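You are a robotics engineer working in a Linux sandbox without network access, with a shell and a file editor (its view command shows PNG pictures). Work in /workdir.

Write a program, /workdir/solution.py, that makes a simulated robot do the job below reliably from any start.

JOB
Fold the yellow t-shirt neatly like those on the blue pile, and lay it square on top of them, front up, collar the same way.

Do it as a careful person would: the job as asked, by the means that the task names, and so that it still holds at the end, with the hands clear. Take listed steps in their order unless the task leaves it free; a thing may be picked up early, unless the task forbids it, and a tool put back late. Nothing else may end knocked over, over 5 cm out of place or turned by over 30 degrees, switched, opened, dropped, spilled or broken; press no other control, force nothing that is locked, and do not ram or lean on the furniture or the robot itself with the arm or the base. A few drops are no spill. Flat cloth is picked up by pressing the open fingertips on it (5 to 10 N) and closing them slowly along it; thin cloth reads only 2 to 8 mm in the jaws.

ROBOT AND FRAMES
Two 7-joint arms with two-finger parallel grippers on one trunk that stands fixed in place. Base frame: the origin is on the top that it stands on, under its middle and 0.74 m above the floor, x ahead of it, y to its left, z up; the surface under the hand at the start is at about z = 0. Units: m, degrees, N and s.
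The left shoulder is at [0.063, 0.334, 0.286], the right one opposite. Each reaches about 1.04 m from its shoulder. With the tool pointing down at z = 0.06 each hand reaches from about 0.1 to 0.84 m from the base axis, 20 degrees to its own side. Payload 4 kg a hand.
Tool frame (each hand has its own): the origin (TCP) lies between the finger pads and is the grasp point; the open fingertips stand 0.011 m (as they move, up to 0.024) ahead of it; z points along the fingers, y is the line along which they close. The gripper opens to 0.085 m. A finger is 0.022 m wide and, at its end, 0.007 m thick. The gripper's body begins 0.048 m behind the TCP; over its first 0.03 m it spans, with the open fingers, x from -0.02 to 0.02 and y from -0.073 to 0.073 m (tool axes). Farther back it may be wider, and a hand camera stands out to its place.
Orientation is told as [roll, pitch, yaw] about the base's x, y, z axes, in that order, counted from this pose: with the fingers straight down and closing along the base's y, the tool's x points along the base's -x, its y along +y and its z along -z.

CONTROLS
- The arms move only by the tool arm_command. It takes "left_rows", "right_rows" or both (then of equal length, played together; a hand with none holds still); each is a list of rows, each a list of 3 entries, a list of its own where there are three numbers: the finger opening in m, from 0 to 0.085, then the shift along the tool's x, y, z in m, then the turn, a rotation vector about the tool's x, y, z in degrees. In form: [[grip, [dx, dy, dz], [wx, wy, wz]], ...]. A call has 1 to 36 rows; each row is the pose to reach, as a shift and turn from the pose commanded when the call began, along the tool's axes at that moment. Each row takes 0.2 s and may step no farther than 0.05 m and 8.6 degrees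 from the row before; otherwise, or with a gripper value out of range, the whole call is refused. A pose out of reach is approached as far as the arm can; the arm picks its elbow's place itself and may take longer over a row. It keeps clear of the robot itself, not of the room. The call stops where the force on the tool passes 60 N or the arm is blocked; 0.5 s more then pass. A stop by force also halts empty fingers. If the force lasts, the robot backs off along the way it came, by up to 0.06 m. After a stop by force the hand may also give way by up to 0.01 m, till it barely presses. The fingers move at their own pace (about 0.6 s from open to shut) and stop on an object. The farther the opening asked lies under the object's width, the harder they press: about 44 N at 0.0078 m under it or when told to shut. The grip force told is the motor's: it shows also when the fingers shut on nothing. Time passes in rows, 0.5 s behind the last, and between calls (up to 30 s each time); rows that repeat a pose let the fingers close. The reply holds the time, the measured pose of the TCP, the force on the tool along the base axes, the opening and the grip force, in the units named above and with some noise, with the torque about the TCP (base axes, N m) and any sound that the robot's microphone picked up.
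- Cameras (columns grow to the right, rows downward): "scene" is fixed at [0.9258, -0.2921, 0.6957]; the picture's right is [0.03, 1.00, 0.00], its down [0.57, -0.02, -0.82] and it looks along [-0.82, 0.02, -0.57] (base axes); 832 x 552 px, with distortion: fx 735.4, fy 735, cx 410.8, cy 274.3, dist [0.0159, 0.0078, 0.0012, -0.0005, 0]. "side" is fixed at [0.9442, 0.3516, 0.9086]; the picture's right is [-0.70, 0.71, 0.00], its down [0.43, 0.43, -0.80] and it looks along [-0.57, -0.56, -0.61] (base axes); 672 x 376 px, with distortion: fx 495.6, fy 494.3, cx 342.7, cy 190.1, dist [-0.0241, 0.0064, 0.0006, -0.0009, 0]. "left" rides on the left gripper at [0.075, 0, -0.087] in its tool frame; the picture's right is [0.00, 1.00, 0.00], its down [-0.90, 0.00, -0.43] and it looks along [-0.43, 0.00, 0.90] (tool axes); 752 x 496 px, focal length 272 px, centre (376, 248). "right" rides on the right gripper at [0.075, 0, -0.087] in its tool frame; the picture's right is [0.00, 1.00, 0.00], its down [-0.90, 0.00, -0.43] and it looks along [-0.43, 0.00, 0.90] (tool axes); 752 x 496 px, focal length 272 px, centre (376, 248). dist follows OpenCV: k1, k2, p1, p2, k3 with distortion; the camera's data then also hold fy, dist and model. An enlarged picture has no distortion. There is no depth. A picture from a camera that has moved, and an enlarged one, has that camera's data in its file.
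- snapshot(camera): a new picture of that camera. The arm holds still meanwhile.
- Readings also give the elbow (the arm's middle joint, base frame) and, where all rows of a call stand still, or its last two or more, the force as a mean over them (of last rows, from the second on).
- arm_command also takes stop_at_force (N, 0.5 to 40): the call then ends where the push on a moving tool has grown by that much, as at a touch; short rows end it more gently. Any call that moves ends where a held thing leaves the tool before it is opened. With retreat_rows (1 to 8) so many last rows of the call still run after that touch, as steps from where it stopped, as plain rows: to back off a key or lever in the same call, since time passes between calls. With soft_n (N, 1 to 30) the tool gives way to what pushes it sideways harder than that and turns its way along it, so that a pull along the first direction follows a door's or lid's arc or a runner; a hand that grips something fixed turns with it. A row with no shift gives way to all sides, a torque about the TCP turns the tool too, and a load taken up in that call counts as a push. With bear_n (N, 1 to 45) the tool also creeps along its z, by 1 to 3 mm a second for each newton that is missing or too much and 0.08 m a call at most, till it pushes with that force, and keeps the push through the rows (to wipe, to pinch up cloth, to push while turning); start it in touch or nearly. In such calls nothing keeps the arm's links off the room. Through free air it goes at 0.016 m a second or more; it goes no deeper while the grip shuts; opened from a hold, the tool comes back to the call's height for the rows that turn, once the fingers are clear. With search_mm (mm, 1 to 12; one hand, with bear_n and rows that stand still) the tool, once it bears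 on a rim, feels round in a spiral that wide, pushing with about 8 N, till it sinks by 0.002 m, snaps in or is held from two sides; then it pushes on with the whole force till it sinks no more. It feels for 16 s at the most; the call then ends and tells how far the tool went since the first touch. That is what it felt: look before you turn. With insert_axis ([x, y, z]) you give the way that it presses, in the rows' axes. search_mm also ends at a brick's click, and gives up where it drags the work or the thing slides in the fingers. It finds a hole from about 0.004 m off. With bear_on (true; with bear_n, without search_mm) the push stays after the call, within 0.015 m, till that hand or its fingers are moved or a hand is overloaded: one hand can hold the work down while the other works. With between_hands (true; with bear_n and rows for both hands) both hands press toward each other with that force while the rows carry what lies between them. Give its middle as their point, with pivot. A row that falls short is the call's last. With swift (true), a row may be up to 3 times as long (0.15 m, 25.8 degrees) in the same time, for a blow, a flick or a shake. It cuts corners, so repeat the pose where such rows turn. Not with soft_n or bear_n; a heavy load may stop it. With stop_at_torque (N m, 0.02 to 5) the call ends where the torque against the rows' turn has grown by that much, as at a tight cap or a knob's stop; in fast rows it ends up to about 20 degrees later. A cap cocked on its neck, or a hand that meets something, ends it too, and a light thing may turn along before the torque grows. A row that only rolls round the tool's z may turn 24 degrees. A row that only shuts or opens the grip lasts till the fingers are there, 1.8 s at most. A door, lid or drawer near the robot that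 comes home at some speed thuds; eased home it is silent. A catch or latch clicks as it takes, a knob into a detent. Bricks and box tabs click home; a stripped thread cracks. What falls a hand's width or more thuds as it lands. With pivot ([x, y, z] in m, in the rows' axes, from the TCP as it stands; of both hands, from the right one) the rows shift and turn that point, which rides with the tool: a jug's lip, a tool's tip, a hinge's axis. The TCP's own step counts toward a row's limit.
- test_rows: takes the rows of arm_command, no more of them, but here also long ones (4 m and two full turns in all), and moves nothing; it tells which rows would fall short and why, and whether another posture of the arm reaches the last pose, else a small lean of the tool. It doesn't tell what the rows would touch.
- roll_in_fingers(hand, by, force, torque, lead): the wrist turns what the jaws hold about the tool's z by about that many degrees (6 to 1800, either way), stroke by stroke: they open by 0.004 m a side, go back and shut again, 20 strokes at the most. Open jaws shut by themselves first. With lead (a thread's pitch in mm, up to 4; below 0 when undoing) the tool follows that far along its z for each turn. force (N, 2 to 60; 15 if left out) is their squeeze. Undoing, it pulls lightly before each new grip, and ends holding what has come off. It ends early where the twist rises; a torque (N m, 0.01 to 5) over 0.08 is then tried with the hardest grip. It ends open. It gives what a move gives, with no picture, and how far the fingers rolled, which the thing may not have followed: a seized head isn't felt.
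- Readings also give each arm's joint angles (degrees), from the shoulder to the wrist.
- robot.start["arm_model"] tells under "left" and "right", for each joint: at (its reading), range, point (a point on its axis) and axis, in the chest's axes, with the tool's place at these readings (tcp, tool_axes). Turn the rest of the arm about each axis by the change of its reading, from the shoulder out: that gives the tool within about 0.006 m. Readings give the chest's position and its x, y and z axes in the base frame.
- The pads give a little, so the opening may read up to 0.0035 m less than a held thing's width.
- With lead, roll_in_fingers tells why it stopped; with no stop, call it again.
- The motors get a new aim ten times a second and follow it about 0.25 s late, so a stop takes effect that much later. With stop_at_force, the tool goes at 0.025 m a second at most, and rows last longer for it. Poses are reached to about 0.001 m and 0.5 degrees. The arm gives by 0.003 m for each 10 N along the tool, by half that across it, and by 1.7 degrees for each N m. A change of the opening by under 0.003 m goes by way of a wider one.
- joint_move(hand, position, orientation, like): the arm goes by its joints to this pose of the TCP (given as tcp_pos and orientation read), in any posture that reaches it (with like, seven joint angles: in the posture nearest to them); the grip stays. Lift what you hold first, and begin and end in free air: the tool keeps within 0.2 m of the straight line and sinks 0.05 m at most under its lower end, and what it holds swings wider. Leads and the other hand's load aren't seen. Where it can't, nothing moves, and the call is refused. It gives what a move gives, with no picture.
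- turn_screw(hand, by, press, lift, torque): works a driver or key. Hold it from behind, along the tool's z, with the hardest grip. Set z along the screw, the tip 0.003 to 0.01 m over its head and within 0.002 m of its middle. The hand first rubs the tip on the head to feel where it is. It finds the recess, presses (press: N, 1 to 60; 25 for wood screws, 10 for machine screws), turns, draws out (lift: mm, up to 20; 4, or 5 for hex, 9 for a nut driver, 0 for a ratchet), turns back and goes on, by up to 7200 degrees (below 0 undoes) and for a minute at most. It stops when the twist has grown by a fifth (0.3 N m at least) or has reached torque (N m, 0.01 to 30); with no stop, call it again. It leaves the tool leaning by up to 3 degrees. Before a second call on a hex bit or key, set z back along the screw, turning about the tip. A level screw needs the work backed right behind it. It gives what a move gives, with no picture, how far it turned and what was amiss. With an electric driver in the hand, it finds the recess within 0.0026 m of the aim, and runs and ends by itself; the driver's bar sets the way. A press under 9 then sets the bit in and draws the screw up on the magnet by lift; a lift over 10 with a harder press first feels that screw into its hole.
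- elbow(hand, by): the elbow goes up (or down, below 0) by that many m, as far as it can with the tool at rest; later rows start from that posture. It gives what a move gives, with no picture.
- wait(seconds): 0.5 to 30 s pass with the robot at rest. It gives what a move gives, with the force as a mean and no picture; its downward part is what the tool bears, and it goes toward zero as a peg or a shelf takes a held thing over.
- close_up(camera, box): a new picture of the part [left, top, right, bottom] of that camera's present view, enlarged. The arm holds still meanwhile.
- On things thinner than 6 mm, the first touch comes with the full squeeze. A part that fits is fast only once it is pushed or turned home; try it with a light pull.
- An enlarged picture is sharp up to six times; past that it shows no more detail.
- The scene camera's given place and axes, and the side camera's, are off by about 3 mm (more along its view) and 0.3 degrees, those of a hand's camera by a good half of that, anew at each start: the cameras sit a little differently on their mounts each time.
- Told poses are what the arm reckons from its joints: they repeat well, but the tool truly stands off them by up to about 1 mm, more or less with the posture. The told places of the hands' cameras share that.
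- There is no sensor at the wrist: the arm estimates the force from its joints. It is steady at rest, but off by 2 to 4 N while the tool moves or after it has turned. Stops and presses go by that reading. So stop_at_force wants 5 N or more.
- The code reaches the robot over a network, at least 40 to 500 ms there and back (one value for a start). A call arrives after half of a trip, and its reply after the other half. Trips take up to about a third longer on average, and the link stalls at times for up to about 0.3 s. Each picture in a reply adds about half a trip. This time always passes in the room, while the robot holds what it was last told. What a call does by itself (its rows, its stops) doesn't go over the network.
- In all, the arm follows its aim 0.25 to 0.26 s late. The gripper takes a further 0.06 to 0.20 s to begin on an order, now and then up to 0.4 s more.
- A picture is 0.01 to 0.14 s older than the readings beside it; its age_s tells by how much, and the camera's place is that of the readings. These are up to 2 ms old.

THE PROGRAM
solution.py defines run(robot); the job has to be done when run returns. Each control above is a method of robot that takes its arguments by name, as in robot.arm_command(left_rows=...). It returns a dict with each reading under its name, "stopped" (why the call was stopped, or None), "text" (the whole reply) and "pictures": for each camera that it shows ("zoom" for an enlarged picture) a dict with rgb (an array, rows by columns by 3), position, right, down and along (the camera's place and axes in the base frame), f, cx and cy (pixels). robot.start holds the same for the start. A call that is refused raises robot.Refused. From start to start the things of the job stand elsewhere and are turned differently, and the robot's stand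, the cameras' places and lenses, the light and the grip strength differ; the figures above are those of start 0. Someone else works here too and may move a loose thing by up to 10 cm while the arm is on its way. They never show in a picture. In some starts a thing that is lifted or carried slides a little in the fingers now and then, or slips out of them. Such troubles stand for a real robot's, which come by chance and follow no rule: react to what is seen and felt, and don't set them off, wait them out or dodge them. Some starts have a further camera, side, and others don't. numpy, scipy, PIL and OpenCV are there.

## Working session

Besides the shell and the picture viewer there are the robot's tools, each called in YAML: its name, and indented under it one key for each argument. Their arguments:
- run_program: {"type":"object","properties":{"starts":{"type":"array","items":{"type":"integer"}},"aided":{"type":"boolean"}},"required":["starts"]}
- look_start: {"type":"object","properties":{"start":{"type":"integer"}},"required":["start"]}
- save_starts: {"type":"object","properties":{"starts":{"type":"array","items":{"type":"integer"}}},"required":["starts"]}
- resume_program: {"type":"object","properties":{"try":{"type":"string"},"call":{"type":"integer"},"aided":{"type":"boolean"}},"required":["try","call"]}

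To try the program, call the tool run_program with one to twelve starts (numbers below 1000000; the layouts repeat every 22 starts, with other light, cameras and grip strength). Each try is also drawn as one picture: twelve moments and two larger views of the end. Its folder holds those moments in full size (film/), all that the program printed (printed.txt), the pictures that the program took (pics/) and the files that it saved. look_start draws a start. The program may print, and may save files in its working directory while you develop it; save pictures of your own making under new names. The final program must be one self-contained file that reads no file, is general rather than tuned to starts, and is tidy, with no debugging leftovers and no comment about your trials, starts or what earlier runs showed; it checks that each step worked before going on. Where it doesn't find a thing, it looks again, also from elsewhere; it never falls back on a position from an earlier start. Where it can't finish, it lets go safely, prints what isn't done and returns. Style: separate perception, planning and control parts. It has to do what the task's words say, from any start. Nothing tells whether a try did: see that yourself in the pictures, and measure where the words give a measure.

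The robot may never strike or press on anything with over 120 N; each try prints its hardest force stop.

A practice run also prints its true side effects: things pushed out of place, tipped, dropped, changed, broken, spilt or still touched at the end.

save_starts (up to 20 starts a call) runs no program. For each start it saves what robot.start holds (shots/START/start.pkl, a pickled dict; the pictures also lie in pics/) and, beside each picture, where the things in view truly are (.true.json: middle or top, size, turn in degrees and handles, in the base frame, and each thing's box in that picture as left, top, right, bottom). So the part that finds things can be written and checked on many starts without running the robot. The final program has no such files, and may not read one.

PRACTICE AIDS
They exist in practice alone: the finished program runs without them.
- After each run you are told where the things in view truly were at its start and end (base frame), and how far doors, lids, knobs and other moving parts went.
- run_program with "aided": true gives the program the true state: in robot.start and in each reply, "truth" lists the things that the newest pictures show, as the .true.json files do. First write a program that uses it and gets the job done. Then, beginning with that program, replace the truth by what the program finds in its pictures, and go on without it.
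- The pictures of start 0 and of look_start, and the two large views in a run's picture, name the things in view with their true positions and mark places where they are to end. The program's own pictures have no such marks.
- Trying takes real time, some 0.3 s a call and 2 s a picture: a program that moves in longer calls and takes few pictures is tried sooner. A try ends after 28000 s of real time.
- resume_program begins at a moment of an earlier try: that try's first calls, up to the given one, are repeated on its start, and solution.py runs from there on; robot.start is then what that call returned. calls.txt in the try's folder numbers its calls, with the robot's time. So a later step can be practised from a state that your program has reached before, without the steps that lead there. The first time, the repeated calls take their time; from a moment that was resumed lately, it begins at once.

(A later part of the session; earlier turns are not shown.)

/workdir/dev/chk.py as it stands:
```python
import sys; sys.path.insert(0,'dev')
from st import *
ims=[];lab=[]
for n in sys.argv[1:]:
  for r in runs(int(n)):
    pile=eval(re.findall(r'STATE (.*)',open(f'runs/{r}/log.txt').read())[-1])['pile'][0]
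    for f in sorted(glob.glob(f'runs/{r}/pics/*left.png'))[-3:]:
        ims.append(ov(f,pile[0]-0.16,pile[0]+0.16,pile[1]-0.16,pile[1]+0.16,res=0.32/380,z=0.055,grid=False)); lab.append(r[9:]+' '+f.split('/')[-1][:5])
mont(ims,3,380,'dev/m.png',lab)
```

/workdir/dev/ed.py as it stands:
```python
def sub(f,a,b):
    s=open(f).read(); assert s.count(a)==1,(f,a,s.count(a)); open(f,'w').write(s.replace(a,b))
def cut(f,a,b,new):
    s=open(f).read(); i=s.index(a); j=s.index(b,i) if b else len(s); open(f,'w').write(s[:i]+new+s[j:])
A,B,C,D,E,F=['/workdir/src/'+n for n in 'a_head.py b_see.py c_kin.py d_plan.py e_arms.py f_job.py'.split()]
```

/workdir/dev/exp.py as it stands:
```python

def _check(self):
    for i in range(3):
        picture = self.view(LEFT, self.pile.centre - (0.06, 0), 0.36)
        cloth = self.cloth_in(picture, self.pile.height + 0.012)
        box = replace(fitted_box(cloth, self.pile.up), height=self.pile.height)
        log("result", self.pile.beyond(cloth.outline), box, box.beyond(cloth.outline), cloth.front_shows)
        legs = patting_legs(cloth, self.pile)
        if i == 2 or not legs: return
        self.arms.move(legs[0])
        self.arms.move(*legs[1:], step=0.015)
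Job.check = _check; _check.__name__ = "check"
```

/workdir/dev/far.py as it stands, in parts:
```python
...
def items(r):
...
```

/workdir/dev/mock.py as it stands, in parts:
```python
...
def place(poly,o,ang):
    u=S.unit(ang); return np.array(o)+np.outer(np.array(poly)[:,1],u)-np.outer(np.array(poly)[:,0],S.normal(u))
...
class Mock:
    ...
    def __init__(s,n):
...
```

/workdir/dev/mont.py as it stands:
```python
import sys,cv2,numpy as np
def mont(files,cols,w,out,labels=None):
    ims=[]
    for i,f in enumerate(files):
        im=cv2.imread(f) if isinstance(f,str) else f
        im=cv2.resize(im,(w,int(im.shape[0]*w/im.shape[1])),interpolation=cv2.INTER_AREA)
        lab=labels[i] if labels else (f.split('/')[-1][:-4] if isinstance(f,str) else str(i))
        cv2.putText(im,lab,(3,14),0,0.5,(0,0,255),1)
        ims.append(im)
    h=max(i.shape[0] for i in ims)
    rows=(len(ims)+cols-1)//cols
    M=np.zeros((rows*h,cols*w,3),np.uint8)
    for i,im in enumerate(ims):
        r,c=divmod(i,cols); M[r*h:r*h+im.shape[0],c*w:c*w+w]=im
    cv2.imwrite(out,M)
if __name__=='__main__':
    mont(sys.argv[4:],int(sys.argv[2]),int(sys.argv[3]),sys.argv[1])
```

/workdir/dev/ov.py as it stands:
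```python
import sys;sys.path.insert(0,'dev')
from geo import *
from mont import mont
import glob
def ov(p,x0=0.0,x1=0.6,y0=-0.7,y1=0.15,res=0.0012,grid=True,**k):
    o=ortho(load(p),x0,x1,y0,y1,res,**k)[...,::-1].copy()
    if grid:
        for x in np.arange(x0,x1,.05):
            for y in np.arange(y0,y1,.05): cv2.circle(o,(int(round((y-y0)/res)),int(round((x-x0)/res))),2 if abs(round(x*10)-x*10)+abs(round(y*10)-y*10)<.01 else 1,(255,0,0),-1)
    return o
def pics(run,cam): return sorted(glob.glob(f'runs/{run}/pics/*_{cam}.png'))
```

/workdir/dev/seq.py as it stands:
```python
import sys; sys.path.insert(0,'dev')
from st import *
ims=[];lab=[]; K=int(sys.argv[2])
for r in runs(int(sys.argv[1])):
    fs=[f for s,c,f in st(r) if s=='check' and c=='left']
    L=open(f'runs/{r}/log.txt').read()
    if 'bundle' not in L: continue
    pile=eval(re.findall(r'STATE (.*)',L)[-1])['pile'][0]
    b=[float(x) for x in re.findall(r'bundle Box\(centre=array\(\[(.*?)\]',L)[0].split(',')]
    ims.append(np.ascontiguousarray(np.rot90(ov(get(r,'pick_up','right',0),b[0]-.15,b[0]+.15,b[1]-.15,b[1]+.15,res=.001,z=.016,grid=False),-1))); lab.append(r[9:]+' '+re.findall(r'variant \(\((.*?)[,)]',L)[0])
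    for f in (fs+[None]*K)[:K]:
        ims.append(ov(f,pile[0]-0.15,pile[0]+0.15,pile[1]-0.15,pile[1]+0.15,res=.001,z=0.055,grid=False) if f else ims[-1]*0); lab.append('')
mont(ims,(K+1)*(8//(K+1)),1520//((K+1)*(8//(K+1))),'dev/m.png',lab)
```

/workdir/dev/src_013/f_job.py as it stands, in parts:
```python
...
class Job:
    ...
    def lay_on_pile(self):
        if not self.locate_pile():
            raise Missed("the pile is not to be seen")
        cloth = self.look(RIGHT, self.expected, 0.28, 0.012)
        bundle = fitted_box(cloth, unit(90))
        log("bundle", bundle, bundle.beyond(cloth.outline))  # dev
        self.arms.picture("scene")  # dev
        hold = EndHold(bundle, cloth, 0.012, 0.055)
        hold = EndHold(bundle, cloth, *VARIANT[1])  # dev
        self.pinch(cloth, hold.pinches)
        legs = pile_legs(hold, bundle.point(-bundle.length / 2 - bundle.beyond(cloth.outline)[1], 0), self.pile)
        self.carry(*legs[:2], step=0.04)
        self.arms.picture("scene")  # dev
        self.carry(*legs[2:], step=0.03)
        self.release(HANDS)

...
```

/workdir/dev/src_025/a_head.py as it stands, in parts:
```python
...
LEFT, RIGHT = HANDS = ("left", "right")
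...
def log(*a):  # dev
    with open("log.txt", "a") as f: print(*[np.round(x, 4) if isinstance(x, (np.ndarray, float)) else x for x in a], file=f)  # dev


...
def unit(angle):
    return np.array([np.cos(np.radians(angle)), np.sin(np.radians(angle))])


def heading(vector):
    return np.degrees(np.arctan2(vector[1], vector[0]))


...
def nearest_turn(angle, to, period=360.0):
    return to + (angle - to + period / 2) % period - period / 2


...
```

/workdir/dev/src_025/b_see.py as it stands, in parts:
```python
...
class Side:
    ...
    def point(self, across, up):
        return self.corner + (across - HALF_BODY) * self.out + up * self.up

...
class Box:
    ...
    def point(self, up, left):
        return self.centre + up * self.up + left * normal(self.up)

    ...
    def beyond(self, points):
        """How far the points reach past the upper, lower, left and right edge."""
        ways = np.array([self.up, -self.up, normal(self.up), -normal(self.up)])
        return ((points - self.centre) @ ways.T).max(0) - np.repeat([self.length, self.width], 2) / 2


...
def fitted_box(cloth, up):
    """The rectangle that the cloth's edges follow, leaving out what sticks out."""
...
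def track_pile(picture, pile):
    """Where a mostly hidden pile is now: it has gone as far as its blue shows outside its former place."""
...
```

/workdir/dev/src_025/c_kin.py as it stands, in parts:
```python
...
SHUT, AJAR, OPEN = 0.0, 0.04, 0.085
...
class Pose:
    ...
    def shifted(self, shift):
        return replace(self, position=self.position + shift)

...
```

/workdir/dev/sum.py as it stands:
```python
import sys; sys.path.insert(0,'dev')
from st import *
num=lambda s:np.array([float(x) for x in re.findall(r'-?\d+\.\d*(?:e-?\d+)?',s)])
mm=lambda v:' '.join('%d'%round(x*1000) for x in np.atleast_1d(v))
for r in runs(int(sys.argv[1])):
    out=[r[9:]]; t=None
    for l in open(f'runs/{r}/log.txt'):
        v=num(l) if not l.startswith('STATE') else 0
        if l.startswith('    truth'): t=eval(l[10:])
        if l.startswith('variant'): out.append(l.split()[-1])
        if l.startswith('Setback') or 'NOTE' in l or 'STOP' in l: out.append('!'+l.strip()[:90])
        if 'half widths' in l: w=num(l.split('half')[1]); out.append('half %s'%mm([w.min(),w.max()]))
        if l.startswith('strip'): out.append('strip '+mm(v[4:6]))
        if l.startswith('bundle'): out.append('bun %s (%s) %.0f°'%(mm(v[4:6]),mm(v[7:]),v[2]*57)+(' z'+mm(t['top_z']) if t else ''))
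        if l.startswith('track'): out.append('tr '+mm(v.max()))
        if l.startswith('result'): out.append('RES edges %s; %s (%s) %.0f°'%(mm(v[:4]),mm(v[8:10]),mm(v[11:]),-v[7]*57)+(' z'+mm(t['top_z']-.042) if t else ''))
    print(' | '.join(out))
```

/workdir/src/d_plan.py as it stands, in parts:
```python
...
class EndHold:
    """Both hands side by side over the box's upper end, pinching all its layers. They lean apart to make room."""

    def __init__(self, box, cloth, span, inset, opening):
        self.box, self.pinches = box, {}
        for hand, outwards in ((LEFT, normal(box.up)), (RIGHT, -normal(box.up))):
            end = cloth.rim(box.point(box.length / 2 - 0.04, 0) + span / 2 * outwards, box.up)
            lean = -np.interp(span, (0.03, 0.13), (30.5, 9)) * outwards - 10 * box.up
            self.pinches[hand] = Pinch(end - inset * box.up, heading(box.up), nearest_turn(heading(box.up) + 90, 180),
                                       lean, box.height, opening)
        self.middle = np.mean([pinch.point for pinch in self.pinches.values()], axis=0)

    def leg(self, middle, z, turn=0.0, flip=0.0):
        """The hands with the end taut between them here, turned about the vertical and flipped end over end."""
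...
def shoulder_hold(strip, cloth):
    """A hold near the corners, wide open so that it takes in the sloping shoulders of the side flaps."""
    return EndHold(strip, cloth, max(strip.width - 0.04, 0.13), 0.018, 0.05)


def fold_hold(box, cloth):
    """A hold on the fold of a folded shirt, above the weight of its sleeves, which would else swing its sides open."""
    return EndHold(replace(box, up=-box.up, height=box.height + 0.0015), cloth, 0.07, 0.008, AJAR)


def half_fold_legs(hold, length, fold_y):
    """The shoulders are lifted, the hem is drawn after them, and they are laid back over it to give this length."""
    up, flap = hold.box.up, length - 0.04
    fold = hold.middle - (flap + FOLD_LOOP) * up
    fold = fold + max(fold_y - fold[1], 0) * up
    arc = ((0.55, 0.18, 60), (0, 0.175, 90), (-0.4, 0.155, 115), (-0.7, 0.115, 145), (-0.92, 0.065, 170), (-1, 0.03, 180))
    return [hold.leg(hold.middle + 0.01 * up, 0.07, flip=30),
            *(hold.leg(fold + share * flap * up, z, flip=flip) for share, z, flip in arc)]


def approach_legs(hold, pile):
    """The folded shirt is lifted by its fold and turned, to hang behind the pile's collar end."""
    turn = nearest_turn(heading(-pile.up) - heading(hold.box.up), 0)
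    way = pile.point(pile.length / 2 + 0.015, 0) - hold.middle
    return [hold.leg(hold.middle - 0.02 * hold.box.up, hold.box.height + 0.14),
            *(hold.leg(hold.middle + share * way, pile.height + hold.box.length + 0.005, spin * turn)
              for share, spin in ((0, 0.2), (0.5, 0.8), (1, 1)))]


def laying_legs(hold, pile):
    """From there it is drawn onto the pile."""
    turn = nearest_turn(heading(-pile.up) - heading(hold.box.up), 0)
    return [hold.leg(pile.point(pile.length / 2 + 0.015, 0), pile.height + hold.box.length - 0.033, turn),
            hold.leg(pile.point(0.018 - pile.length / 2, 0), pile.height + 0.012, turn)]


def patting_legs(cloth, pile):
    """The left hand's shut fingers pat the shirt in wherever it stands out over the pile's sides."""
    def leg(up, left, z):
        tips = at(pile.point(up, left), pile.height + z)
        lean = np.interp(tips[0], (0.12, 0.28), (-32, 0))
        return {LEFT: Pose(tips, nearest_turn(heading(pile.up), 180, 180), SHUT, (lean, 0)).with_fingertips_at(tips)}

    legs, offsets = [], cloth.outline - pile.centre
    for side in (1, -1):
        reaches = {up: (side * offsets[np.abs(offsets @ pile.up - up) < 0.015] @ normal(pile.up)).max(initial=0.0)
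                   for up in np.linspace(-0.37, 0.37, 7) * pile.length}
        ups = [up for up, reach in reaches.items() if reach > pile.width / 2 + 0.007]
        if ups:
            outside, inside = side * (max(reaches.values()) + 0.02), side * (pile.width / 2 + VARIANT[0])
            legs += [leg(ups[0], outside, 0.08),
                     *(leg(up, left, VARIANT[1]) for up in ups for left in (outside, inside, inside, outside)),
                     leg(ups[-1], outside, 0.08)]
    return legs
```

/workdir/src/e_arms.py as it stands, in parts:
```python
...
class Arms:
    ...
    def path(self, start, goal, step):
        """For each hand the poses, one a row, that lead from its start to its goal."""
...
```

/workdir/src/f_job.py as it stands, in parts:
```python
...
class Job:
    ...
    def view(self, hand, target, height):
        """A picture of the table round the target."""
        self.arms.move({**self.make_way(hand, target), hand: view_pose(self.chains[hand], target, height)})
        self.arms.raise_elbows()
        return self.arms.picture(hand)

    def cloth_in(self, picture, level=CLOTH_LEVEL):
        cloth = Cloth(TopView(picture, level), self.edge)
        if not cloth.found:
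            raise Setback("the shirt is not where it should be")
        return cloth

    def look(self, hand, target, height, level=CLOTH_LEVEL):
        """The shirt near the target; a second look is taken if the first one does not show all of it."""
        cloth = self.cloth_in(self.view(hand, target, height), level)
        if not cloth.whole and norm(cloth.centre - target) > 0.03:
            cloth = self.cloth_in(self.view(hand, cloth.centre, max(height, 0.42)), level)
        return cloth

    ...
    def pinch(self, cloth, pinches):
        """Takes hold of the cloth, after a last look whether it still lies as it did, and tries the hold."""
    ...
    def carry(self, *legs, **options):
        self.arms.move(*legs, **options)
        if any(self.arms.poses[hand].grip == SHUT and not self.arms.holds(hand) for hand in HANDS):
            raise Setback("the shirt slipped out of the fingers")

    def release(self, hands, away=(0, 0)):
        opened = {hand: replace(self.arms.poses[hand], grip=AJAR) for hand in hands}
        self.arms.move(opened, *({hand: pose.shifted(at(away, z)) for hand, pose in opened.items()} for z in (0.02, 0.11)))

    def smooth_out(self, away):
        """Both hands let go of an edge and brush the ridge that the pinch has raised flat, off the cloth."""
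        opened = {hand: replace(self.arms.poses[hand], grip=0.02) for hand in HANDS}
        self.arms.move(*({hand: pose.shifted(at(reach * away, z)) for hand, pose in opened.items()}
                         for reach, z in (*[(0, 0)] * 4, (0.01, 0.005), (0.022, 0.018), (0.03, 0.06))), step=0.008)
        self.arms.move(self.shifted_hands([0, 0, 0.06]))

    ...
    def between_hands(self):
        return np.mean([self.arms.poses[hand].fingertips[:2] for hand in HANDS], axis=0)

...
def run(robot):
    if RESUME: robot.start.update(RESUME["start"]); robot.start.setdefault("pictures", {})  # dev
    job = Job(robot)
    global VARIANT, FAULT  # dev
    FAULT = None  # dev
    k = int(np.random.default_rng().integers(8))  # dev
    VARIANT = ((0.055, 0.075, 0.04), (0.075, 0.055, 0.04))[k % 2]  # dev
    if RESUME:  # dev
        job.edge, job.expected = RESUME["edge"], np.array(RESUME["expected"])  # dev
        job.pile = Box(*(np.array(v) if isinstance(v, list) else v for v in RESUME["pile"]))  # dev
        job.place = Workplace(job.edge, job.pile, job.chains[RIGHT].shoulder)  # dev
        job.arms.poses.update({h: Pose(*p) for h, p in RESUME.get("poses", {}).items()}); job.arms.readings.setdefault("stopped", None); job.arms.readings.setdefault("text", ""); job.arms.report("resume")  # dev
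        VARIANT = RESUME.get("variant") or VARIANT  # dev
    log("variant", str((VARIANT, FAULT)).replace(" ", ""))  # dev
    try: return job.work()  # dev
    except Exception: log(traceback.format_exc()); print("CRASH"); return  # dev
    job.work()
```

View /workdir/dev/m.png

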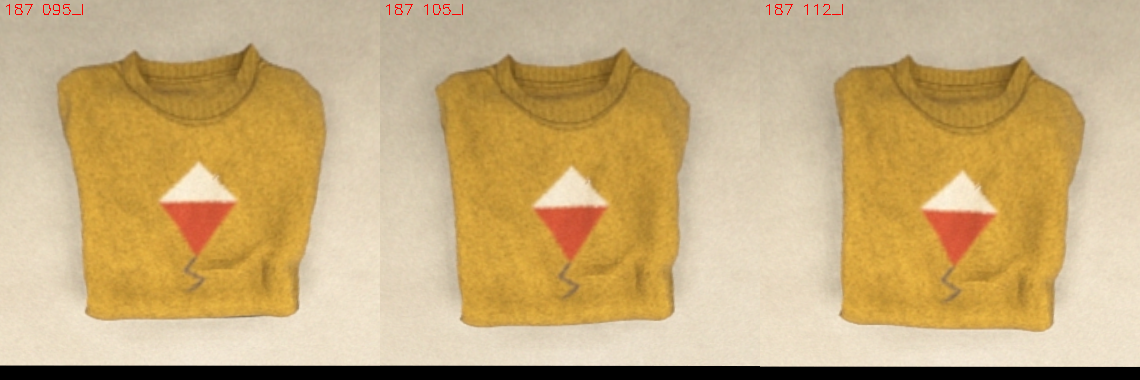

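```bash
cd /workdir && python3 - <<'E'
import sys; sys.path.insert(0,'dev')
from ed import *
s=open(D).read(); i=s.index("\n\ndef patting_legs"); open('dev/pat.py','w').write(s[i:]); open(D,'w').write(s[:i])
open('dev/exp.py','w').write('''
def _lay(self, cloth, box):
    V = dict(span=0.078, inset=0.008, opening=AJAR, mode="base"); V.update(VARIANT)
    hold = EndHold(replace(box, up=-box.up, height=box.height + 0.0015), cloth, V["span"], V["inset"], V["opening"])
    self.pinch(cloth, hold.pinches)
    pile = self.pile
    turn = nearest_turn(heading(-pile.up) - heading(hold.box.up), 0)
    way = pile.point(pile.length / 2 + 0.015, 0) - hold.middle
    top = pile.height + hold.box.length
    if V["mode"] == "base":
        self.carry(*approach_legs(hold, self.pile), step=0.04)
        self.pile = track_pile(self.arms.picture(RIGHT), self.pile)
        self.carry(approach_legs(hold, self.pile)[-1], *laying_legs(hold, self.pile), step=0.03)
    if V["mode"] == "fast":
        self.carry(hold.leg(hold.middle - 0.02 * hold.box.up, 0.14, 0.1 * turn), hold.leg(hold.middle + 0.25 * way, top - 0.02, 0.45 * turn),
                   hold.leg(hold.middle + way, top - 0.02, turn), laying_legs(hold, pile)[1])
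    self.release(HANDS)
    return self.check
def _check(self):
    picture = self.view(LEFT, self.pile.centre - (0.06, 0), 0.36)
    cloth = self.cloth_in(picture, self.pile.height + 0.012)
    box = replace(fitted_box(cloth, self.pile.up), height=self.pile.height)
    log("result", self.pile.beyond(cloth.outline), box, box.beyond(cloth.outline), cloth.front_shows)
Job.check = _check; _check.__name__ = "check"; Job.lay_on_pile = _lay
''')
E
cat > dev/v.sh <<'E'
#!/bin/bash
cd /workdir
case $1 in 187) a="0.52 0.026 [0.32,-0.23]";; 195) a="0.52 0.126 [0.32,-0.17]";; 191) a="0.47 0.126 [0.32,-0.17]";; esac
set -f; EXP=exp python3 build.py manual $1 pick_up $a "$2"
E
chmod +x dev/v.sh; dev/v.sh 187 "dict(mode='fast')"
```

```text
1356 lines
```

resume_program:
  try: "026_start187"
  call: 56
  aided: true

```text
start 187: the program ran to its end; ended at 174 s after 14 calls; force stops 0; side effects: none; picture: runs/030_start187/film.png
truly, at the start (base frame, m): yellow t-shirt middle [0.321, -0.395, 0.035], its own corners (two of the hem, then the upper outer ends) [[0.368, -0.396, 0.003], [0.328, -0.383, 0.001], [0.285, -0.317, 0.001], [0.327, -0.499, 0.001]], the middle of its top edge [0.267, -0.402, 0.007], 21% lying open; folded blue t-shirt middle [0.339, 0.025, 0.031], turned 91.0 degrees; folded blue t-shirt middle [0.34, 0.033, 0.01], turned 89.0 degrees
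truly, at the end (base frame, m): yellow t-shirt middle [0.346, 0.026, 0.053], its own corners (two of the hem, then the upper outer ends) [[0.281, 0.011, 0.051], [0.27, 0.064, 0.055], [0.263, 0.024, 0.05], [0.283, 0.025, 0.049]], the middle of its top edge [0.23, 0.023, 0.043], 31% lying open; folded blue t-shirt middle [0.343, 0.025, 0.031], turned 91.0 degrees; folded blue t-shirt middle [0.343, 0.033, 0.01], turned 89.0 degrees
Done: the shirt lies folded on the pile.
```

```bash
cd /workdir && dev/v.sh 187 "dict(span=0.06)"
```

```text
1356 lines
```

resume_program:
  try: "026_start187"
  call: 56
  aided: true

```text
start 187: the program ran to its end; ended at 174 s after 15 calls; force stops 0; side effects: none; picture: runs/031_start187/film.png
truly, at the start (base frame, m): yellow t-shirt middle [0.321, -0.395, 0.035], its own corners (two of the hem, then the upper outer ends) [[0.368, -0.396, 0.003], [0.328, -0.383, 0.001], [0.285, -0.317, 0.001], [0.327, -0.499, 0.001]], the middle of its top edge [0.267, -0.402, 0.007], 21% lying open; folded blue t-shirt middle [0.339, 0.025, 0.031], turned 91.0 degrees; folded blue t-shirt middle [0.34, 0.033, 0.01], turned 89.0 degrees
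truly, at the end (base frame, m): yellow t-shirt middle [0.348, 0.029, 0.053], its own corners (two of the hem, then the upper outer ends) [[0.282, 0.011, 0.052], [0.282, 0.061, 0.052], [0.262, 0.031, 0.05], [0.271, 0.019, 0.049]], the middle of its top edge [0.233, 0.036, 0.043], 30% lying open; folded blue t-shirt middle [0.343, 0.025, 0.031], turned 91.0 degrees; folded blue t-shirt middle [0.344, 0.034, 0.01], turned 89.0 degrees
Done: the shirt lies folded on the pile.
```

```bash
cd /workdir && dev/v.sh 187 "dict(inset=0.02,opening=0.06)"
```

```text
1356 lines
```

resume_program:
  try: "026_start187"
  call: 56
  aided: true

```text
start 187: the program ran to its end; ended at 174 s after 15 calls; force stops 0; side effects: none; picture: runs/032_start187/film.png
truly, at the start (base frame, m): yellow t-shirt middle [0.321, -0.395, 0.035], its own corners (two of the hem, then the upper outer ends) [[0.368, -0.396, 0.003], [0.328, -0.383, 0.001], [0.285, -0.317, 0.001], [0.327, -0.499, 0.001]], the middle of its top edge [0.267, -0.402, 0.007], 21% lying open; folded blue t-shirt middle [0.339, 0.025, 0.031], turned 91.0 degrees; folded blue t-shirt middle [0.34, 0.033, 0.01], turned 89.0 degrees
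truly, at the end (base frame, m): yellow t-shirt middle [0.365, 0.025, 0.054], its own corners (two of the hem, then the upper outer ends) [[0.304, 0.016, 0.05], [0.295, 0.038, 0.057], [0.295, -0.004, 0.059], [0.315, 0.019, 0.049]], the middle of its top edge [0.251, 0.023, 0.043], 29% lying open; folded blue t-shirt middle [0.344, 0.025, 0.031], turned 91.0 degrees; folded blue t-shirt middle [0.345, 0.033, 0.01], turned 89.0 degrees
Done: the shirt lies folded on the pile.
```

```bash
cd /workdir && for n in 30 31 32; do python3 dev/sum.py $n; done; sed -i 's/\[-3:\]/[-1:]/; s/mont(ims,3/mont(ims,4/' dev/chk.py; python3 dev/chk.py 30 31 32
```

```text
187 | ({'mode':'fast'},None) | bun 228 180 (10 1 4 2) 5° z37 | RES edges 5 -5 9 15; 219 203 (9 2 6 4) -1° z35
187 | ({'span':0.06},None) | bun 228 179 (10 0 4 2) 5° z37 | tr 0 | RES edges 1 -3 11 15; 216 199 (7 0 13 2) -1° z36
187 | ({'inset':0.02,'opening':0.06},None) | bun 228 179 (10 0 4 2) 5° z37 | tr 0 | RES edges -12 11 3 5; 215 189 (9 1 4 3) 0° z35
```

View /workdir/dev/m.png

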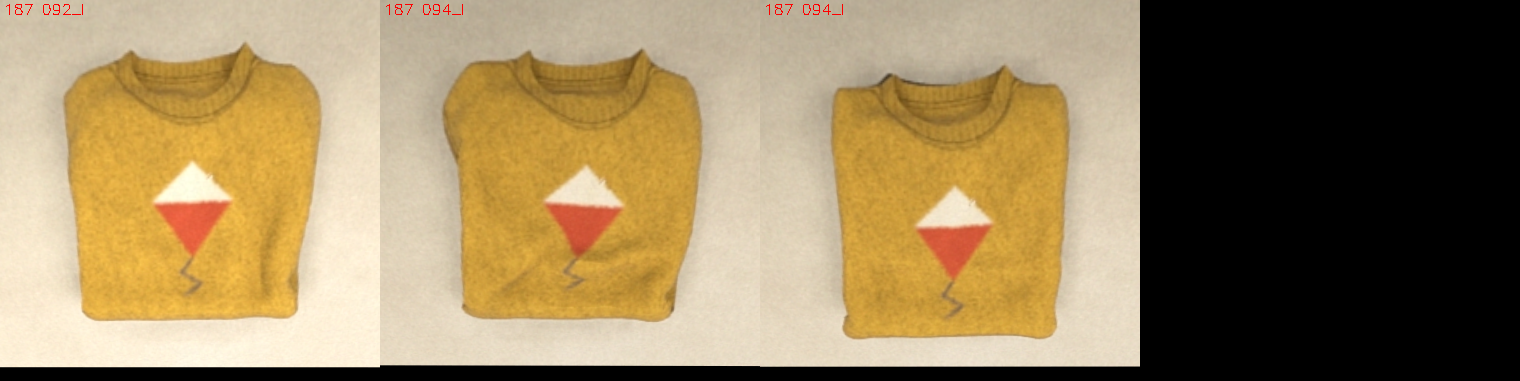

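```bash
cd /workdir && python3 - <<'E'
import sys; sys.path.insert(0,'dev')
from ed import *
sub(D,'''    def __init__(self, box, cloth, span, inset, opening):
        self.box, self.pinches = box, {}
''','''    def __init__(self, box, cloth, span, bite):
        self.box, self.pinches = box, {}
        inset, opening = bite / 2 - 0.005, bite + 0.01
        self.depth = bite - 0.017
''')
sub(D,"max(strip.width - 0.04, 0.13), 0.018, 0.05)","max(strip.width - 0.04, 0.13), VARIANT[0])")
sub(D,"cloth, 0.07, 0.008, AJAR)","cloth, *VARIANT[1])")
sub(D,"up, flap = hold.box.up, length - 0.04","up, flap = hold.box.up, length - hold.depth - 0.014")
sub(D,"pile.height + hold.box.length + 0.005, spin","pile.height + hold.box.length - hold.depth + 0.02, spin")
sub(D,"pile.height + hold.box.length - 0.033, turn","pile.height + hold.box.length - hold.depth - 0.018, turn")
sub(D,"pile.point(0.018 - pile.length / 2, 0)","pile.point(hold.depth - pile.length / 2, 0)")
sub(F,"VARIANT = ((0.055, 0.075, 0.04), (0.075, 0.055, 0.04))[k % 2]","VARIANT = ((0.043, 0.058)[k % 2], ((0.078, 0.05), (0.085, 0.06))[k // 2 % 2])")
E
python3 build.py && python3 dev/mock.py 3 4 6 | tail -30
```

```text
1334 lines
Done: the shirt lies folded on the pile.
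3 t=134 {('pick_up', 'arms'): 0.017, ('pick_up', 'self'): 0.023}
Done: the shirt lies folded on the pile.
4 t=133 {('pick_up', 'arms'): 0.016}
Done: the shirt lies folded on the pile.
6 t=132 {('pick_up', 'arms'): 0.024}
```

run_program:
  starts: [187,191,195,214,155,156,160,171,172,184,189,190]
  aided: true

```text
start 187: the program ran to its end; ended at 172 s after 71 calls; force stops 0; side effects: none; picture: runs/033_start187/film.png
truly, at the start (base frame, m): yellow t-shirt middle [0.321, -0.395, 0.035], its own corners (two of the hem, then the upper outer ends) [[0.368, -0.396, 0.003], [0.328, -0.383, 0.001], [0.285, -0.317, 0.001], [0.327, -0.499, 0.001]], the middle of its top edge [0.267, -0.402, 0.007], 21% lying open; folded blue t-shirt middle [0.339, 0.025, 0.031], turned 91.0 degrees; folded blue t-shirt middle [0.34, 0.033, 0.01], turned 89.0 degrees
truly, at the end (base frame, m): yellow t-shirt middle [0.352, 0.024, 0.056], its own corners (two of the hem, then the upper outer ends) [[0.276, -0.008, 0.057], [0.268, 0.034, 0.056], [0.325, -0.015, 0.069], [0.349, -0.061, 0.05]], the middle of its top edge [0.244, 0.01, 0.044], 26% lying open; folded blue t-shirt middle [0.347, 0.025, 0.031], turned 91.0 degrees; folded blue t-shirt middle [0.348, 0.033, 0.01], turned 89.0 degrees
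Done: the shirt lies folded on the pile.

start 191: the program ran to its end; ended at 173 s after 71 calls; force stops 0; side effects: none; picture: runs/033_start191/film.png
truly, at the start (base frame, m): yellow t-shirt middle [0.277, -0.287, 0.035], its own corners (two of the hem, then the upper outer ends) [[0.322, -0.276, 0.003], [0.28, -0.274, 0.001], [0.223, -0.221, 0.001], [0.309, -0.386, 0.001]], the middle of its top edge [0.226, -0.308, 0.007], 20% lying open; folded blue t-shirt middle [0.289, 0.125, 0.031], turned 91.0 degrees; folded blue t-shirt middle [0.29, 0.133, 0.01], turned 89.0 degrees
truly, at the end (base frame, m): yellow t-shirt middle [0.301, 0.126, 0.054], its own corners (two of the hem, then the upper outer ends) [[0.203, 0.106, 0.051], [0.202, 0.141, 0.057], [0.286, 0.08, 0.063], [0.29, 0.056, 0.052]], the middle of its top edge [0.199, 0.112, 0.051], 25% lying open; folded blue t-shirt middle [0.295, 0.125, 0.031], turned 92.0 degrees; folded blue t-shirt middle [0.296, 0.133, 0.01], turned 90.0 degrees
Done: the shirt lies folded on the pile.

start 195: the program ran to its end; ended at 179 s after 71 calls; force stops 0; side effects: none; picture: runs/033_start195/film.png
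truly, at the start (base frame, m): yellow t-shirt middle [0.334, -0.218, 0.035], its own corners (two of the hem, then the upper outer ends) [[0.38, -0.225, 0.003], [0.342, -0.207, 0.001], [0.311, -0.135, 0.001], [0.324, -0.322, 0.001]], the middle of its top edge [0.279, -0.216, 0.007], 20% lying open; folded blue t-shirt middle [0.339, 0.125, 0.031], turned 91.0 degrees; folded blue t-shirt middle [0.34, 0.133, 0.01], turned 89.0 degrees
truly, at the end (base frame, m): yellow t-shirt middle [0.347, 0.125, 0.056], its own corners (two of the hem, then the upper outer ends) [[0.278, 0.102, 0.055], [0.267, 0.134, 0.046], [0.286, 0.179, 0.056], [0.314, 0.11, 0.05]], the middle of its top edge [0.237, 0.111, 0.05], 26% lying open; folded blue t-shirt middle [0.345, 0.126, 0.031], turned 92.0 degrees; folded blue t-shirt middle [0.346, 0.133, 0.01], turned 89.0 degrees
Done: the shirt lies folded on the pile.

start 214: the program ran to its end; ended at 176 s after 78 calls; force stops 0; side effects: none; picture: runs/033_start214/film.png
truly, at the start (base frame, m): yellow t-shirt middle [0.286, -0.278, 0.035], its own corners (two of the hem, then the upper outer ends) [[0.331, -0.268, 0.003], [0.29, -0.265, 0.001], [0.233, -0.211, 0.001], [0.316, -0.378, 0.001]], the middle of its top edge [0.234, -0.298, 0.007], 21% lying open; folded blue t-shirt middle [0.239, 0.125, 0.031], turned 91.0 degrees
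truly, at the end (base frame, m): yellow t-shirt middle [0.247, 0.122, 0.056], its own corners (two of the hem, then the upper outer ends) [[0.179, 0.122, 0.049], [0.177, 0.127, 0.049], [0.194, 0.076, 0.07], [0.206, 0.059, 0.06]], the middle of its top edge [0.132, 0.112, 0.051], 25% lying open; folded blue t-shirt middle [0.245, 0.126, 0.031], turned 91.0 degrees; folded blue t-shirt middle [0.246, 0.134, 0.01], turned 89.0 degrees
Done: the shirt lies folded on the pile.

start 155: the program ran to its end; ended at 157 s after 71 calls; force stops 0; side effects: none; picture: runs/033_start155/film.png
truly, at the start (base frame, m): yellow t-shirt middle [0.3, -0.295, 0.035], its own corners (two of the hem, then the upper outer ends) [[0.346, -0.298, 0.003], [0.307, -0.284, 0.001], [0.269, -0.215, 0.001], [0.3, -0.4, 0.001]], the middle of its top edge [0.245, -0.299, 0.007], 21% lying open; folded blue t-shirt middle [0.289, 0.125, 0.031], turned 91.0 degrees; folded blue t-shirt middle [0.29, 0.133, 0.01], turned 89.0 degrees
truly, at the end (base frame, m): yellow t-shirt middle [0.306, 0.122, 0.056], its own corners (two of the hem, then the upper outer ends) [[0.216, 0.107, 0.055], [0.213, 0.154, 0.046], [0.277, 0.059, 0.059], [0.294, 0.099, 0.051]], the middle of its top edge [0.196, 0.12, 0.045], 23% lying open; folded blue t-shirt middle [0.292, 0.125, 0.031], turned 92.0 degrees; folded blue t-shirt middle [0.293, 0.133, 0.01], turned 89.0 degrees
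Done: the shirt lies folded on the pile.

start 156: the program ran to its end; ended at 178 s after 70 calls; force stops 0; side effects: none; picture: runs/033_start156/film.png
truly, at the start (base frame, m): yellow t-shirt middle [0.388, -0.288, 0.035], its own corners (two of the hem, then the upper outer ends) [[0.435, -0.287, 0.003], [0.394, -0.277, 0.001], [0.349, -0.212, 0.001], [0.398, -0.393, 0.001]], the middle of its top edge [0.334, -0.298, 0.007], 20% lying open; folded blue t-shirt middle [0.339, 0.125, 0.031], turned 91.0 degrees; folded blue t-shirt middle [0.34, 0.134, 0.01], turned 89.0 degrees
truly, at the end (base frame, m): yellow t-shirt middle [0.344, 0.125, 0.056], its own corners (two of the hem, then the upper outer ends) [[0.265, 0.109, 0.052], [0.266, 0.145, 0.049], [0.313, 0.089, 0.067], [0.285, 0.079, 0.051]], the middle of its top edge [0.235, 0.129, 0.043], 25% lying open; folded blue t-shirt middle [0.346, 0.125, 0.031], turned 93.0 degrees; folded blue t-shirt middle [0.346, 0.132, 0.01], turned 90.0 degrees
Done: the shirt lies folded on the pile.

start 160: the program ran to its end; ended at 155 s after 70 calls; force stops 0; side effects: none; picture: runs/033_start160/film.png
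truly, at the start (base frame, m): yellow t-shirt middle [0.261, -0.32, 0.035], its own corners (two of the hem, then the upper outer ends) [[0.305, -0.334, 0.003], [0.27, -0.311, 0.001], [0.248, -0.236, 0.001], [0.238, -0.422, 0.001]], the middle of its top edge [0.206, -0.312, 0.007], 21% lying open; folded blue t-shirt middle [0.339, 0.025, 0.031], turned 91.0 degrees; folded blue t-shirt middle [0.34, 0.033, 0.01], turned 89.0 degrees
truly, at the end (base frame, m): yellow t-shirt middle [0.357, 0.024, 0.056], its own corners (two of the hem, then the upper outer ends) [[0.274, 0.018, 0.05], [0.274, 0.047, 0.058], [0.339, -0.021, 0.071], [0.323, -0.048, 0.049]], the middle of its top edge [0.249, 0.02, 0.043], 25% lying open; folded blue t-shirt middle [0.341, 0.025, 0.031], turned 91.0 degrees; folded blue t-shirt middle [0.342, 0.034, 0.01], turned 88.0 degrees
Done: the shirt lies folded on the pile.

start 171: the program ran to its end; ended at 151 s after 72 calls; force stops 0; side effects: none; picture: runs/033_start171/film.png
truly, at the start (base frame, m): yellow t-shirt middle [0.248, -0.251, 0.035], its own corners (two of the hem, then the upper outer ends) [[0.293, -0.239, 0.003], [0.251, -0.238, 0.001], [0.192, -0.186, 0.001], [0.281, -0.35, 0.001]], the middle of its top edge [0.197, -0.272, 0.007], 21% lying open; folded blue t-shirt middle [0.239, 0.175, 0.031], turned 91.0 degrees
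truly, at the end (base frame, m): yellow t-shirt middle [0.253, 0.171, 0.056], its own corners (two of the hem, then the upper outer ends) [[0.179, 0.174, 0.051], [0.163, 0.182, 0.049], [0.227, 0.128, 0.068], [0.206, 0.133, 0.051]], the middle of its top edge [0.144, 0.182, 0.05], 25% lying open; folded blue t-shirt middle [0.243, 0.175, 0.031], turned 91.0 degrees; folded blue t-shirt middle [0.244, 0.184, 0.01], turned 88.0 degrees
Done: the shirt lies folded on the pile.

start 172: the program ran to its end; ended at 161 s after 71 calls; force stops 0; side effects: none; picture: runs/033_start172/film.png
truly, at the start (base frame, m): yellow t-shirt middle [0.31, -0.055, 0.035], its own corners (two of the hem, then the upper outer ends) [[0.354, -0.041, 0.003], [0.313, -0.043, 0.001], [0.25, 0.006, 0.001], [0.351, -0.152, 0.001]], the middle of its top edge [0.261, -0.081, 0.007], 21% lying open; folded blue t-shirt middle [0.289, 0.275, 0.031], turned 91.0 degrees
truly, at the end (base frame, m): yellow t-shirt middle [0.306, 0.272, 0.055], its own corners (two of the hem, then the upper outer ends) [[0.218, 0.262, 0.051], [0.213, 0.281, 0.048], [0.278, 0.227, 0.066], [0.298, 0.18, 0.049]], the middle of its top edge [0.197, 0.269, 0.048], 24% lying open; folded blue t-shirt middle [0.294, 0.275, 0.031], turned 91.0 degrees; folded blue t-shirt middle [0.294, 0.284, 0.01], turned 88.0 degrees
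Done: the shirt lies folded on the pile.

start 184: the program ran to its end; ended at 159 s after 70 calls; force stops 0; side effects: none; picture: runs/033_start184/film.png
truly, at the start (base frame, m): yellow t-shirt middle [0.346, 0.007, 0.035], its own corners (two of the hem, then the upper outer ends) [[0.392, 0.004, 0.003], [0.353, 0.018, 0.001], [0.314, 0.086, 0.001], [0.346, -0.098, 0.001]], the middle of its top edge [0.291, 0.002, 0.007], 21% lying open; folded blue t-shirt middle [0.339, 0.325, 0.031], turned 91.0 degrees; folded blue t-shirt middle [0.34, 0.333, 0.01], turned 89.0 degrees
truly, at the end (base frame, m): yellow t-shirt middle [0.347, 0.323, 0.056], its own corners (two of the hem, then the upper outer ends) [[0.297, 0.317, 0.05], [0.288, 0.341, 0.052], [0.293, 0.301, 0.073], [0.28, 0.265, 0.06]], the middle of its top edge [0.224, 0.316, 0.042], 27% lying open; folded blue t-shirt middle [0.341, 0.325, 0.031], turned 92.0 degrees; folded blue t-shirt middle [0.342, 0.333, 0.01], turned 89.0 degrees
Done: the shirt lies folded on the pile.

start 189: the program ran to its end; ended at 152 s after 70 calls; force stops 0; side effects: none; picture: runs/033_start189/film.png
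truly, at the start (base frame, m): yellow t-shirt middle [0.317, -0.266, 0.035], its own corners (two of the hem, then the upper outer ends) [[0.357, -0.243, 0.003], [0.316, -0.253, 0.001], [0.245, -0.219, 0.001], [0.376, -0.352, 0.001]], the middle of its top edge [0.274, -0.301, 0.007], 21% lying open; folded blue t-shirt middle [0.289, 0.075, 0.031], turned 91.0 degrees; folded blue t-shirt middle [0.29, 0.083, 0.01], turned 89.0 degrees
truly, at the end (base frame, m): yellow t-shirt middle [0.293, 0.067, 0.055], its own corners (two of the hem, then the upper outer ends) [[0.207, 0.047, 0.056], [0.208, 0.074, 0.057], [0.287, 0.054, 0.066], [0.264, -0.032, 0.049]], the middle of its top edge [0.188, 0.07, 0.044], 26% lying open; folded blue t-shirt middle [0.294, 0.074, 0.031], turned 93.0 degrees; folded blue t-shirt middle [0.294, 0.082, 0.01], turned 90.0 degrees
Done: the shirt lies folded on the pile.

start 190: the program ran to its end; ended at 155 s after 70 calls; force stops 0; side effects: none; picture: runs/033_start190/film.png
truly, at the start (base frame, m): yellow t-shirt middle [0.276, -0.174, 0.035], its own corners (two of the hem, then the upper outer ends) [[0.323, -0.174, 0.003], [0.283, -0.162, 0.001], [0.239, -0.097, 0.001], [0.284, -0.278, 0.001]], the middle of its top edge [0.222, -0.182, 0.007], 21% lying open; folded blue t-shirt middle [0.339, 0.225, 0.031], turned 91.0 degrees; folded blue t-shirt middle [0.34, 0.233, 0.01], turned 89.0 degrees
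truly, at the end (base frame, m): yellow t-shirt middle [0.348, 0.222, 0.055], its own corners (two of the hem, then the upper outer ends) [[0.273, 0.183, 0.05], [0.279, 0.224, 0.049], [0.319, 0.193, 0.068], [0.295, 0.2, 0.046]], the middle of its top edge [0.236, 0.229, 0.043], 27% lying open; folded blue t-shirt middle [0.345, 0.226, 0.031], turned 90.0 degrees; folded blue t-shirt middle [0.346, 0.235, 0.01], turned 88.0 degrees
Done: the shirt lies folded on the pile.
```

```bash
cd /workdir && python3 dev/sum.py 33 | sed 's/| tr -\?[0-9]* //g; s/RES edges//g' && python3 dev/seq.py 33 1
```

```text
155 | ((0.043,(0.085,0.06)),None) | half 83 89 | strip 424 170 | bun 206 174 (6 0 -1 3) 1° z48 |  -4 -9 -5 -10; 201 172 (14 2 2 0) 1° z39
156 | ((0.043,(0.085,0.06)),None) | half 82 91 | strip 419 171 | bun 223 177 (11 0 0 1) 3° z44 |  -1 -11 -8 3; 206 175 (9 4 3 4) -1° z37
160 | ((0.058,(0.078,0.05)),None) | half 91 99 | strip 429 173 | bun 213 181 (20 0 8 2) 1° z62 |  -4 1 -6 -4; 207 173 (13 0 3 -1) 0° z40
171 | ((0.058,(0.078,0.05)),None) | half 89 95 | strip 427 170 | bun 221 175 (7 4 3 2) -1° z58 |  1 -13 -1 -5; 204 173 (17 6 6 1) -3° z39
172 | ((0.043,(0.085,0.06)),None) | half 86 93 | strip 421 166 | bun 203 172 (8 0 15 2) 3° z54 |  -9 -5 1 -10; 208 170 (9 0 9 1) 1° z41
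184 | ((0.058,(0.085,0.06)),None) | half 84 90 | strip 424 168 | bun 233 165 (10 1 5 2) 5° z50 |  20 -7 -4 -5; 225 168 (11 1 4 2) -2° z40
187 | ((0.043,(0.078,0.05)),None) | half 81 90 | strip 422 180 | bun 203 183 (15 2 0 7) -1° z58 |  1 -2 -1 -4; 210 181 (12 1 1 0) 3° z39
189 | ((0.043,(0.085,0.06)),None) | half 80 93 | strip 426 175 | bun 221 184 (6 0 25 0) 6° z38 |  1 -16 13 -5; 202 185 (8 0 12 1) 2° z35
190 | ((0.058,(0.085,0.06)),None) | half 69 88 | strip 421 174 | bun 224 184 (9 -1 1 4) 1° z41 |  1 -7 0 0; 214 182 (7 4 4 4) -1° z37
191 | ((0.058,(0.078,0.05)),None) | half 95 97 | strip 428 175 | bun 213 182 (8 0 -1 3) 0° z51 |  -3 -6 -4 -2; 209 177 (7 0 1 1) 5° z36
195 | ((0.058,(0.078,0.05)),None) | half 79 92 | strip 418 177 | bun 203 182 (16 0 0 2) 1° z54 |  1 -4 -2 -7; 212 180 (7 4 1 1) 1° z41
214 | ((0.058,(0.085,0.06)),None) | half 91 101 | strip 422 171 | bun 225 170 (10 1 2 3) 3° z40 |  2 -13 -3 -9; 213 174 (6 0 2 2) 2° z40
```

View /workdir/dev/m.png

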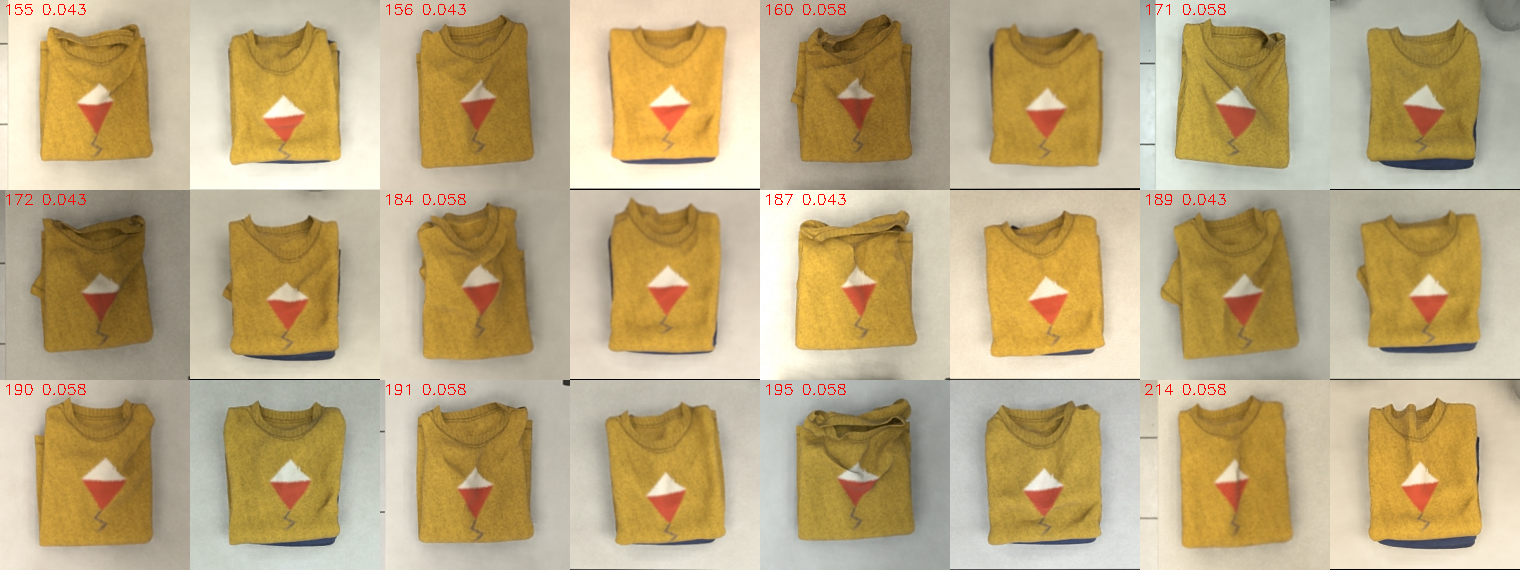

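```bash
cd /workdir && cp -r src dev/src_033 && cat > dev/exp.py <<'E'

def _half(self):
    V = VARIANT[2]
    cloth = self.look(RIGHT, self.expected, 0.33, 0.008)
    strip = fitted_box(cloth, unit(90)); log("strip", strip, strip.beyond(cloth.outline))
    hold = shoulder_hold(strip, cloth)
    self.pinch(cloth, hold.pinches)
    legs = half_fold_legs(hold, self.pile.length, self.place.half_fold_y)
    legs = [{h: p.shifted([dx, 0, dz * (1 if h == RIGHT else -1) + dh]) for h, p in leg.items()} for leg, dx, dz, dh in zip(legs, V.get("dx", [0] * 7), V.get("dz", [0] * 7), V.get("dh", [0] * 7))]
    if V.get("trace"):
        for leg in legs:
            self.carry(leg, step=0.04); self.arms.picture(V["trace"])
    else:
        self.carry(*legs, step=0.04)
    self.expected = self.between_hands() + 0.07 * strip.up
    self.smooth_out(-strip.up)
    cloth = self.look(RIGHT, self.expected, 0.28, 0.012)
    box = fitted_box(cloth, unit(-90))
    log("bundle", box, box.beyond(cloth.outline))
Job.fold_in_half = _half; _half.__name__ = "fold_in_half"
E
ls runs/033_start1{89,72,87}/pics/000*png; python3 dev/mont.py dev/m.png 4 380 runs/033_start1{89,72,87}/pics/000_s*.png; EXP=exp python3 build.py resume 033_start189 fold_in_half "(0.043,(0.078,0.05),dict(trace='scene'))"
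```

```text
runs/033_start172/pics/000_left.png
runs/033_start172/pics/000_right.png
runs/033_start172/pics/000_scene.png
runs/033_start172/pics/000_side.png
runs/033_start187/pics/000_left.png
runs/033_start187/pics/000_right.png
runs/033_start187/pics/000_scene.png
runs/033_start187/pics/000_side.png
runs/033_start189/pics/000_left.png
runs/033_start189/pics/000_right.png
runs/033_start189/pics/000_scene.png
runs/033_start189/pics/000_side.png
['45 96.5 s arm_command', '46 99.1 s arm_command'] 99.1
1354 lines
```

View /workdir/dev/m.png

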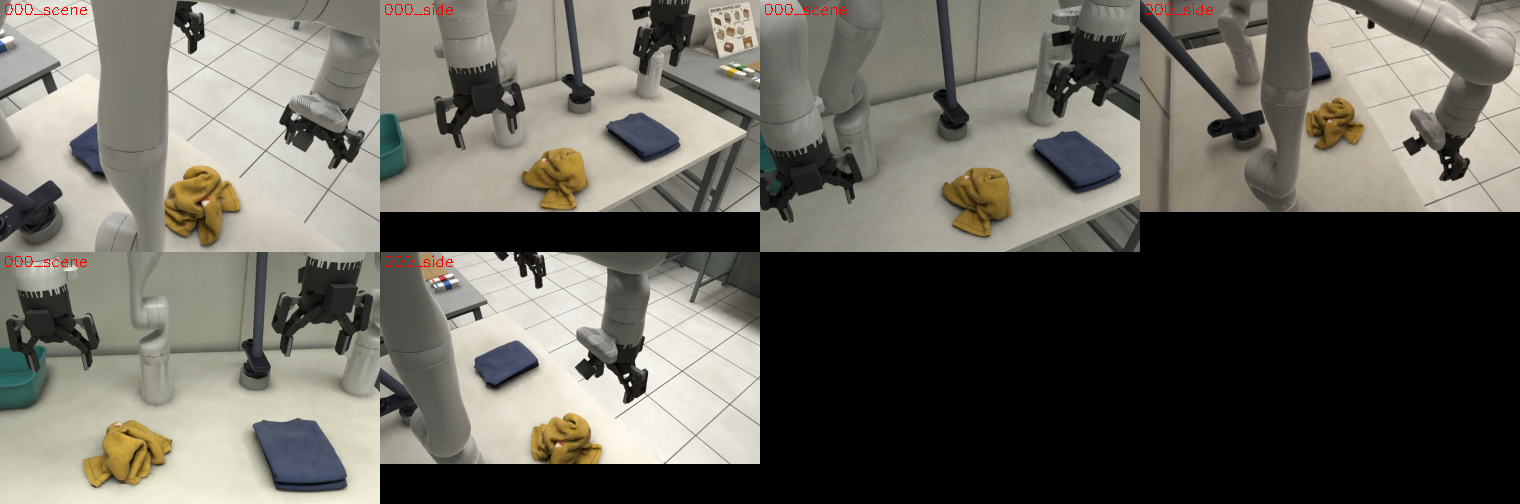

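```bash
cd /workdir && EXP=exp python3 build.py resume 033_start189 fold_in_half "(0.043,(0.078,0.05),dict(trace='side'))"
```

```text
['45 96.5 s arm_command', '46 99.1 s arm_command'] 99.1
1354 lines
```

resume_program:
  try: "033_start189"
  call: 46
  aided: true

```text
start 189: the program ran to its end; ended at 129 s after 24 calls; force stops 0; side effects: none; picture: runs/034_start189/film.png
truly, at the start (base frame, m): yellow t-shirt middle [0.317, -0.266, 0.035], its own corners (two of the hem, then the upper outer ends) [[0.357, -0.243, 0.003], [0.316, -0.253, 0.001], [0.245, -0.219, 0.001], [0.376, -0.352, 0.001]], the middle of its top edge [0.274, -0.301, 0.007], 21% lying open; folded blue t-shirt middle [0.289, 0.075, 0.031], turned 91.0 degrees; folded blue t-shirt middle [0.29, 0.083, 0.01], turned 89.0 degrees
truly, at the end (base frame, m): yellow t-shirt middle [0.324, -0.18, 0.014], its own corners (two of the hem, then the upper outer ends) [[0.342, -0.257, 0.011], [0.302, -0.268, 0.007], [0.341, -0.18, 0.025], [0.43, -0.158, 0.002]], the middle of its top edge [0.325, -0.298, 0.002], 27% lying open; folded blue t-shirt middle [0.289, 0.075, 0.031], turned 91.0 degrees; folded blue t-shirt middle [0.29, 0.083, 0.01], turned 89.0 degrees
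Done: the shirt lies folded on the pile.
```

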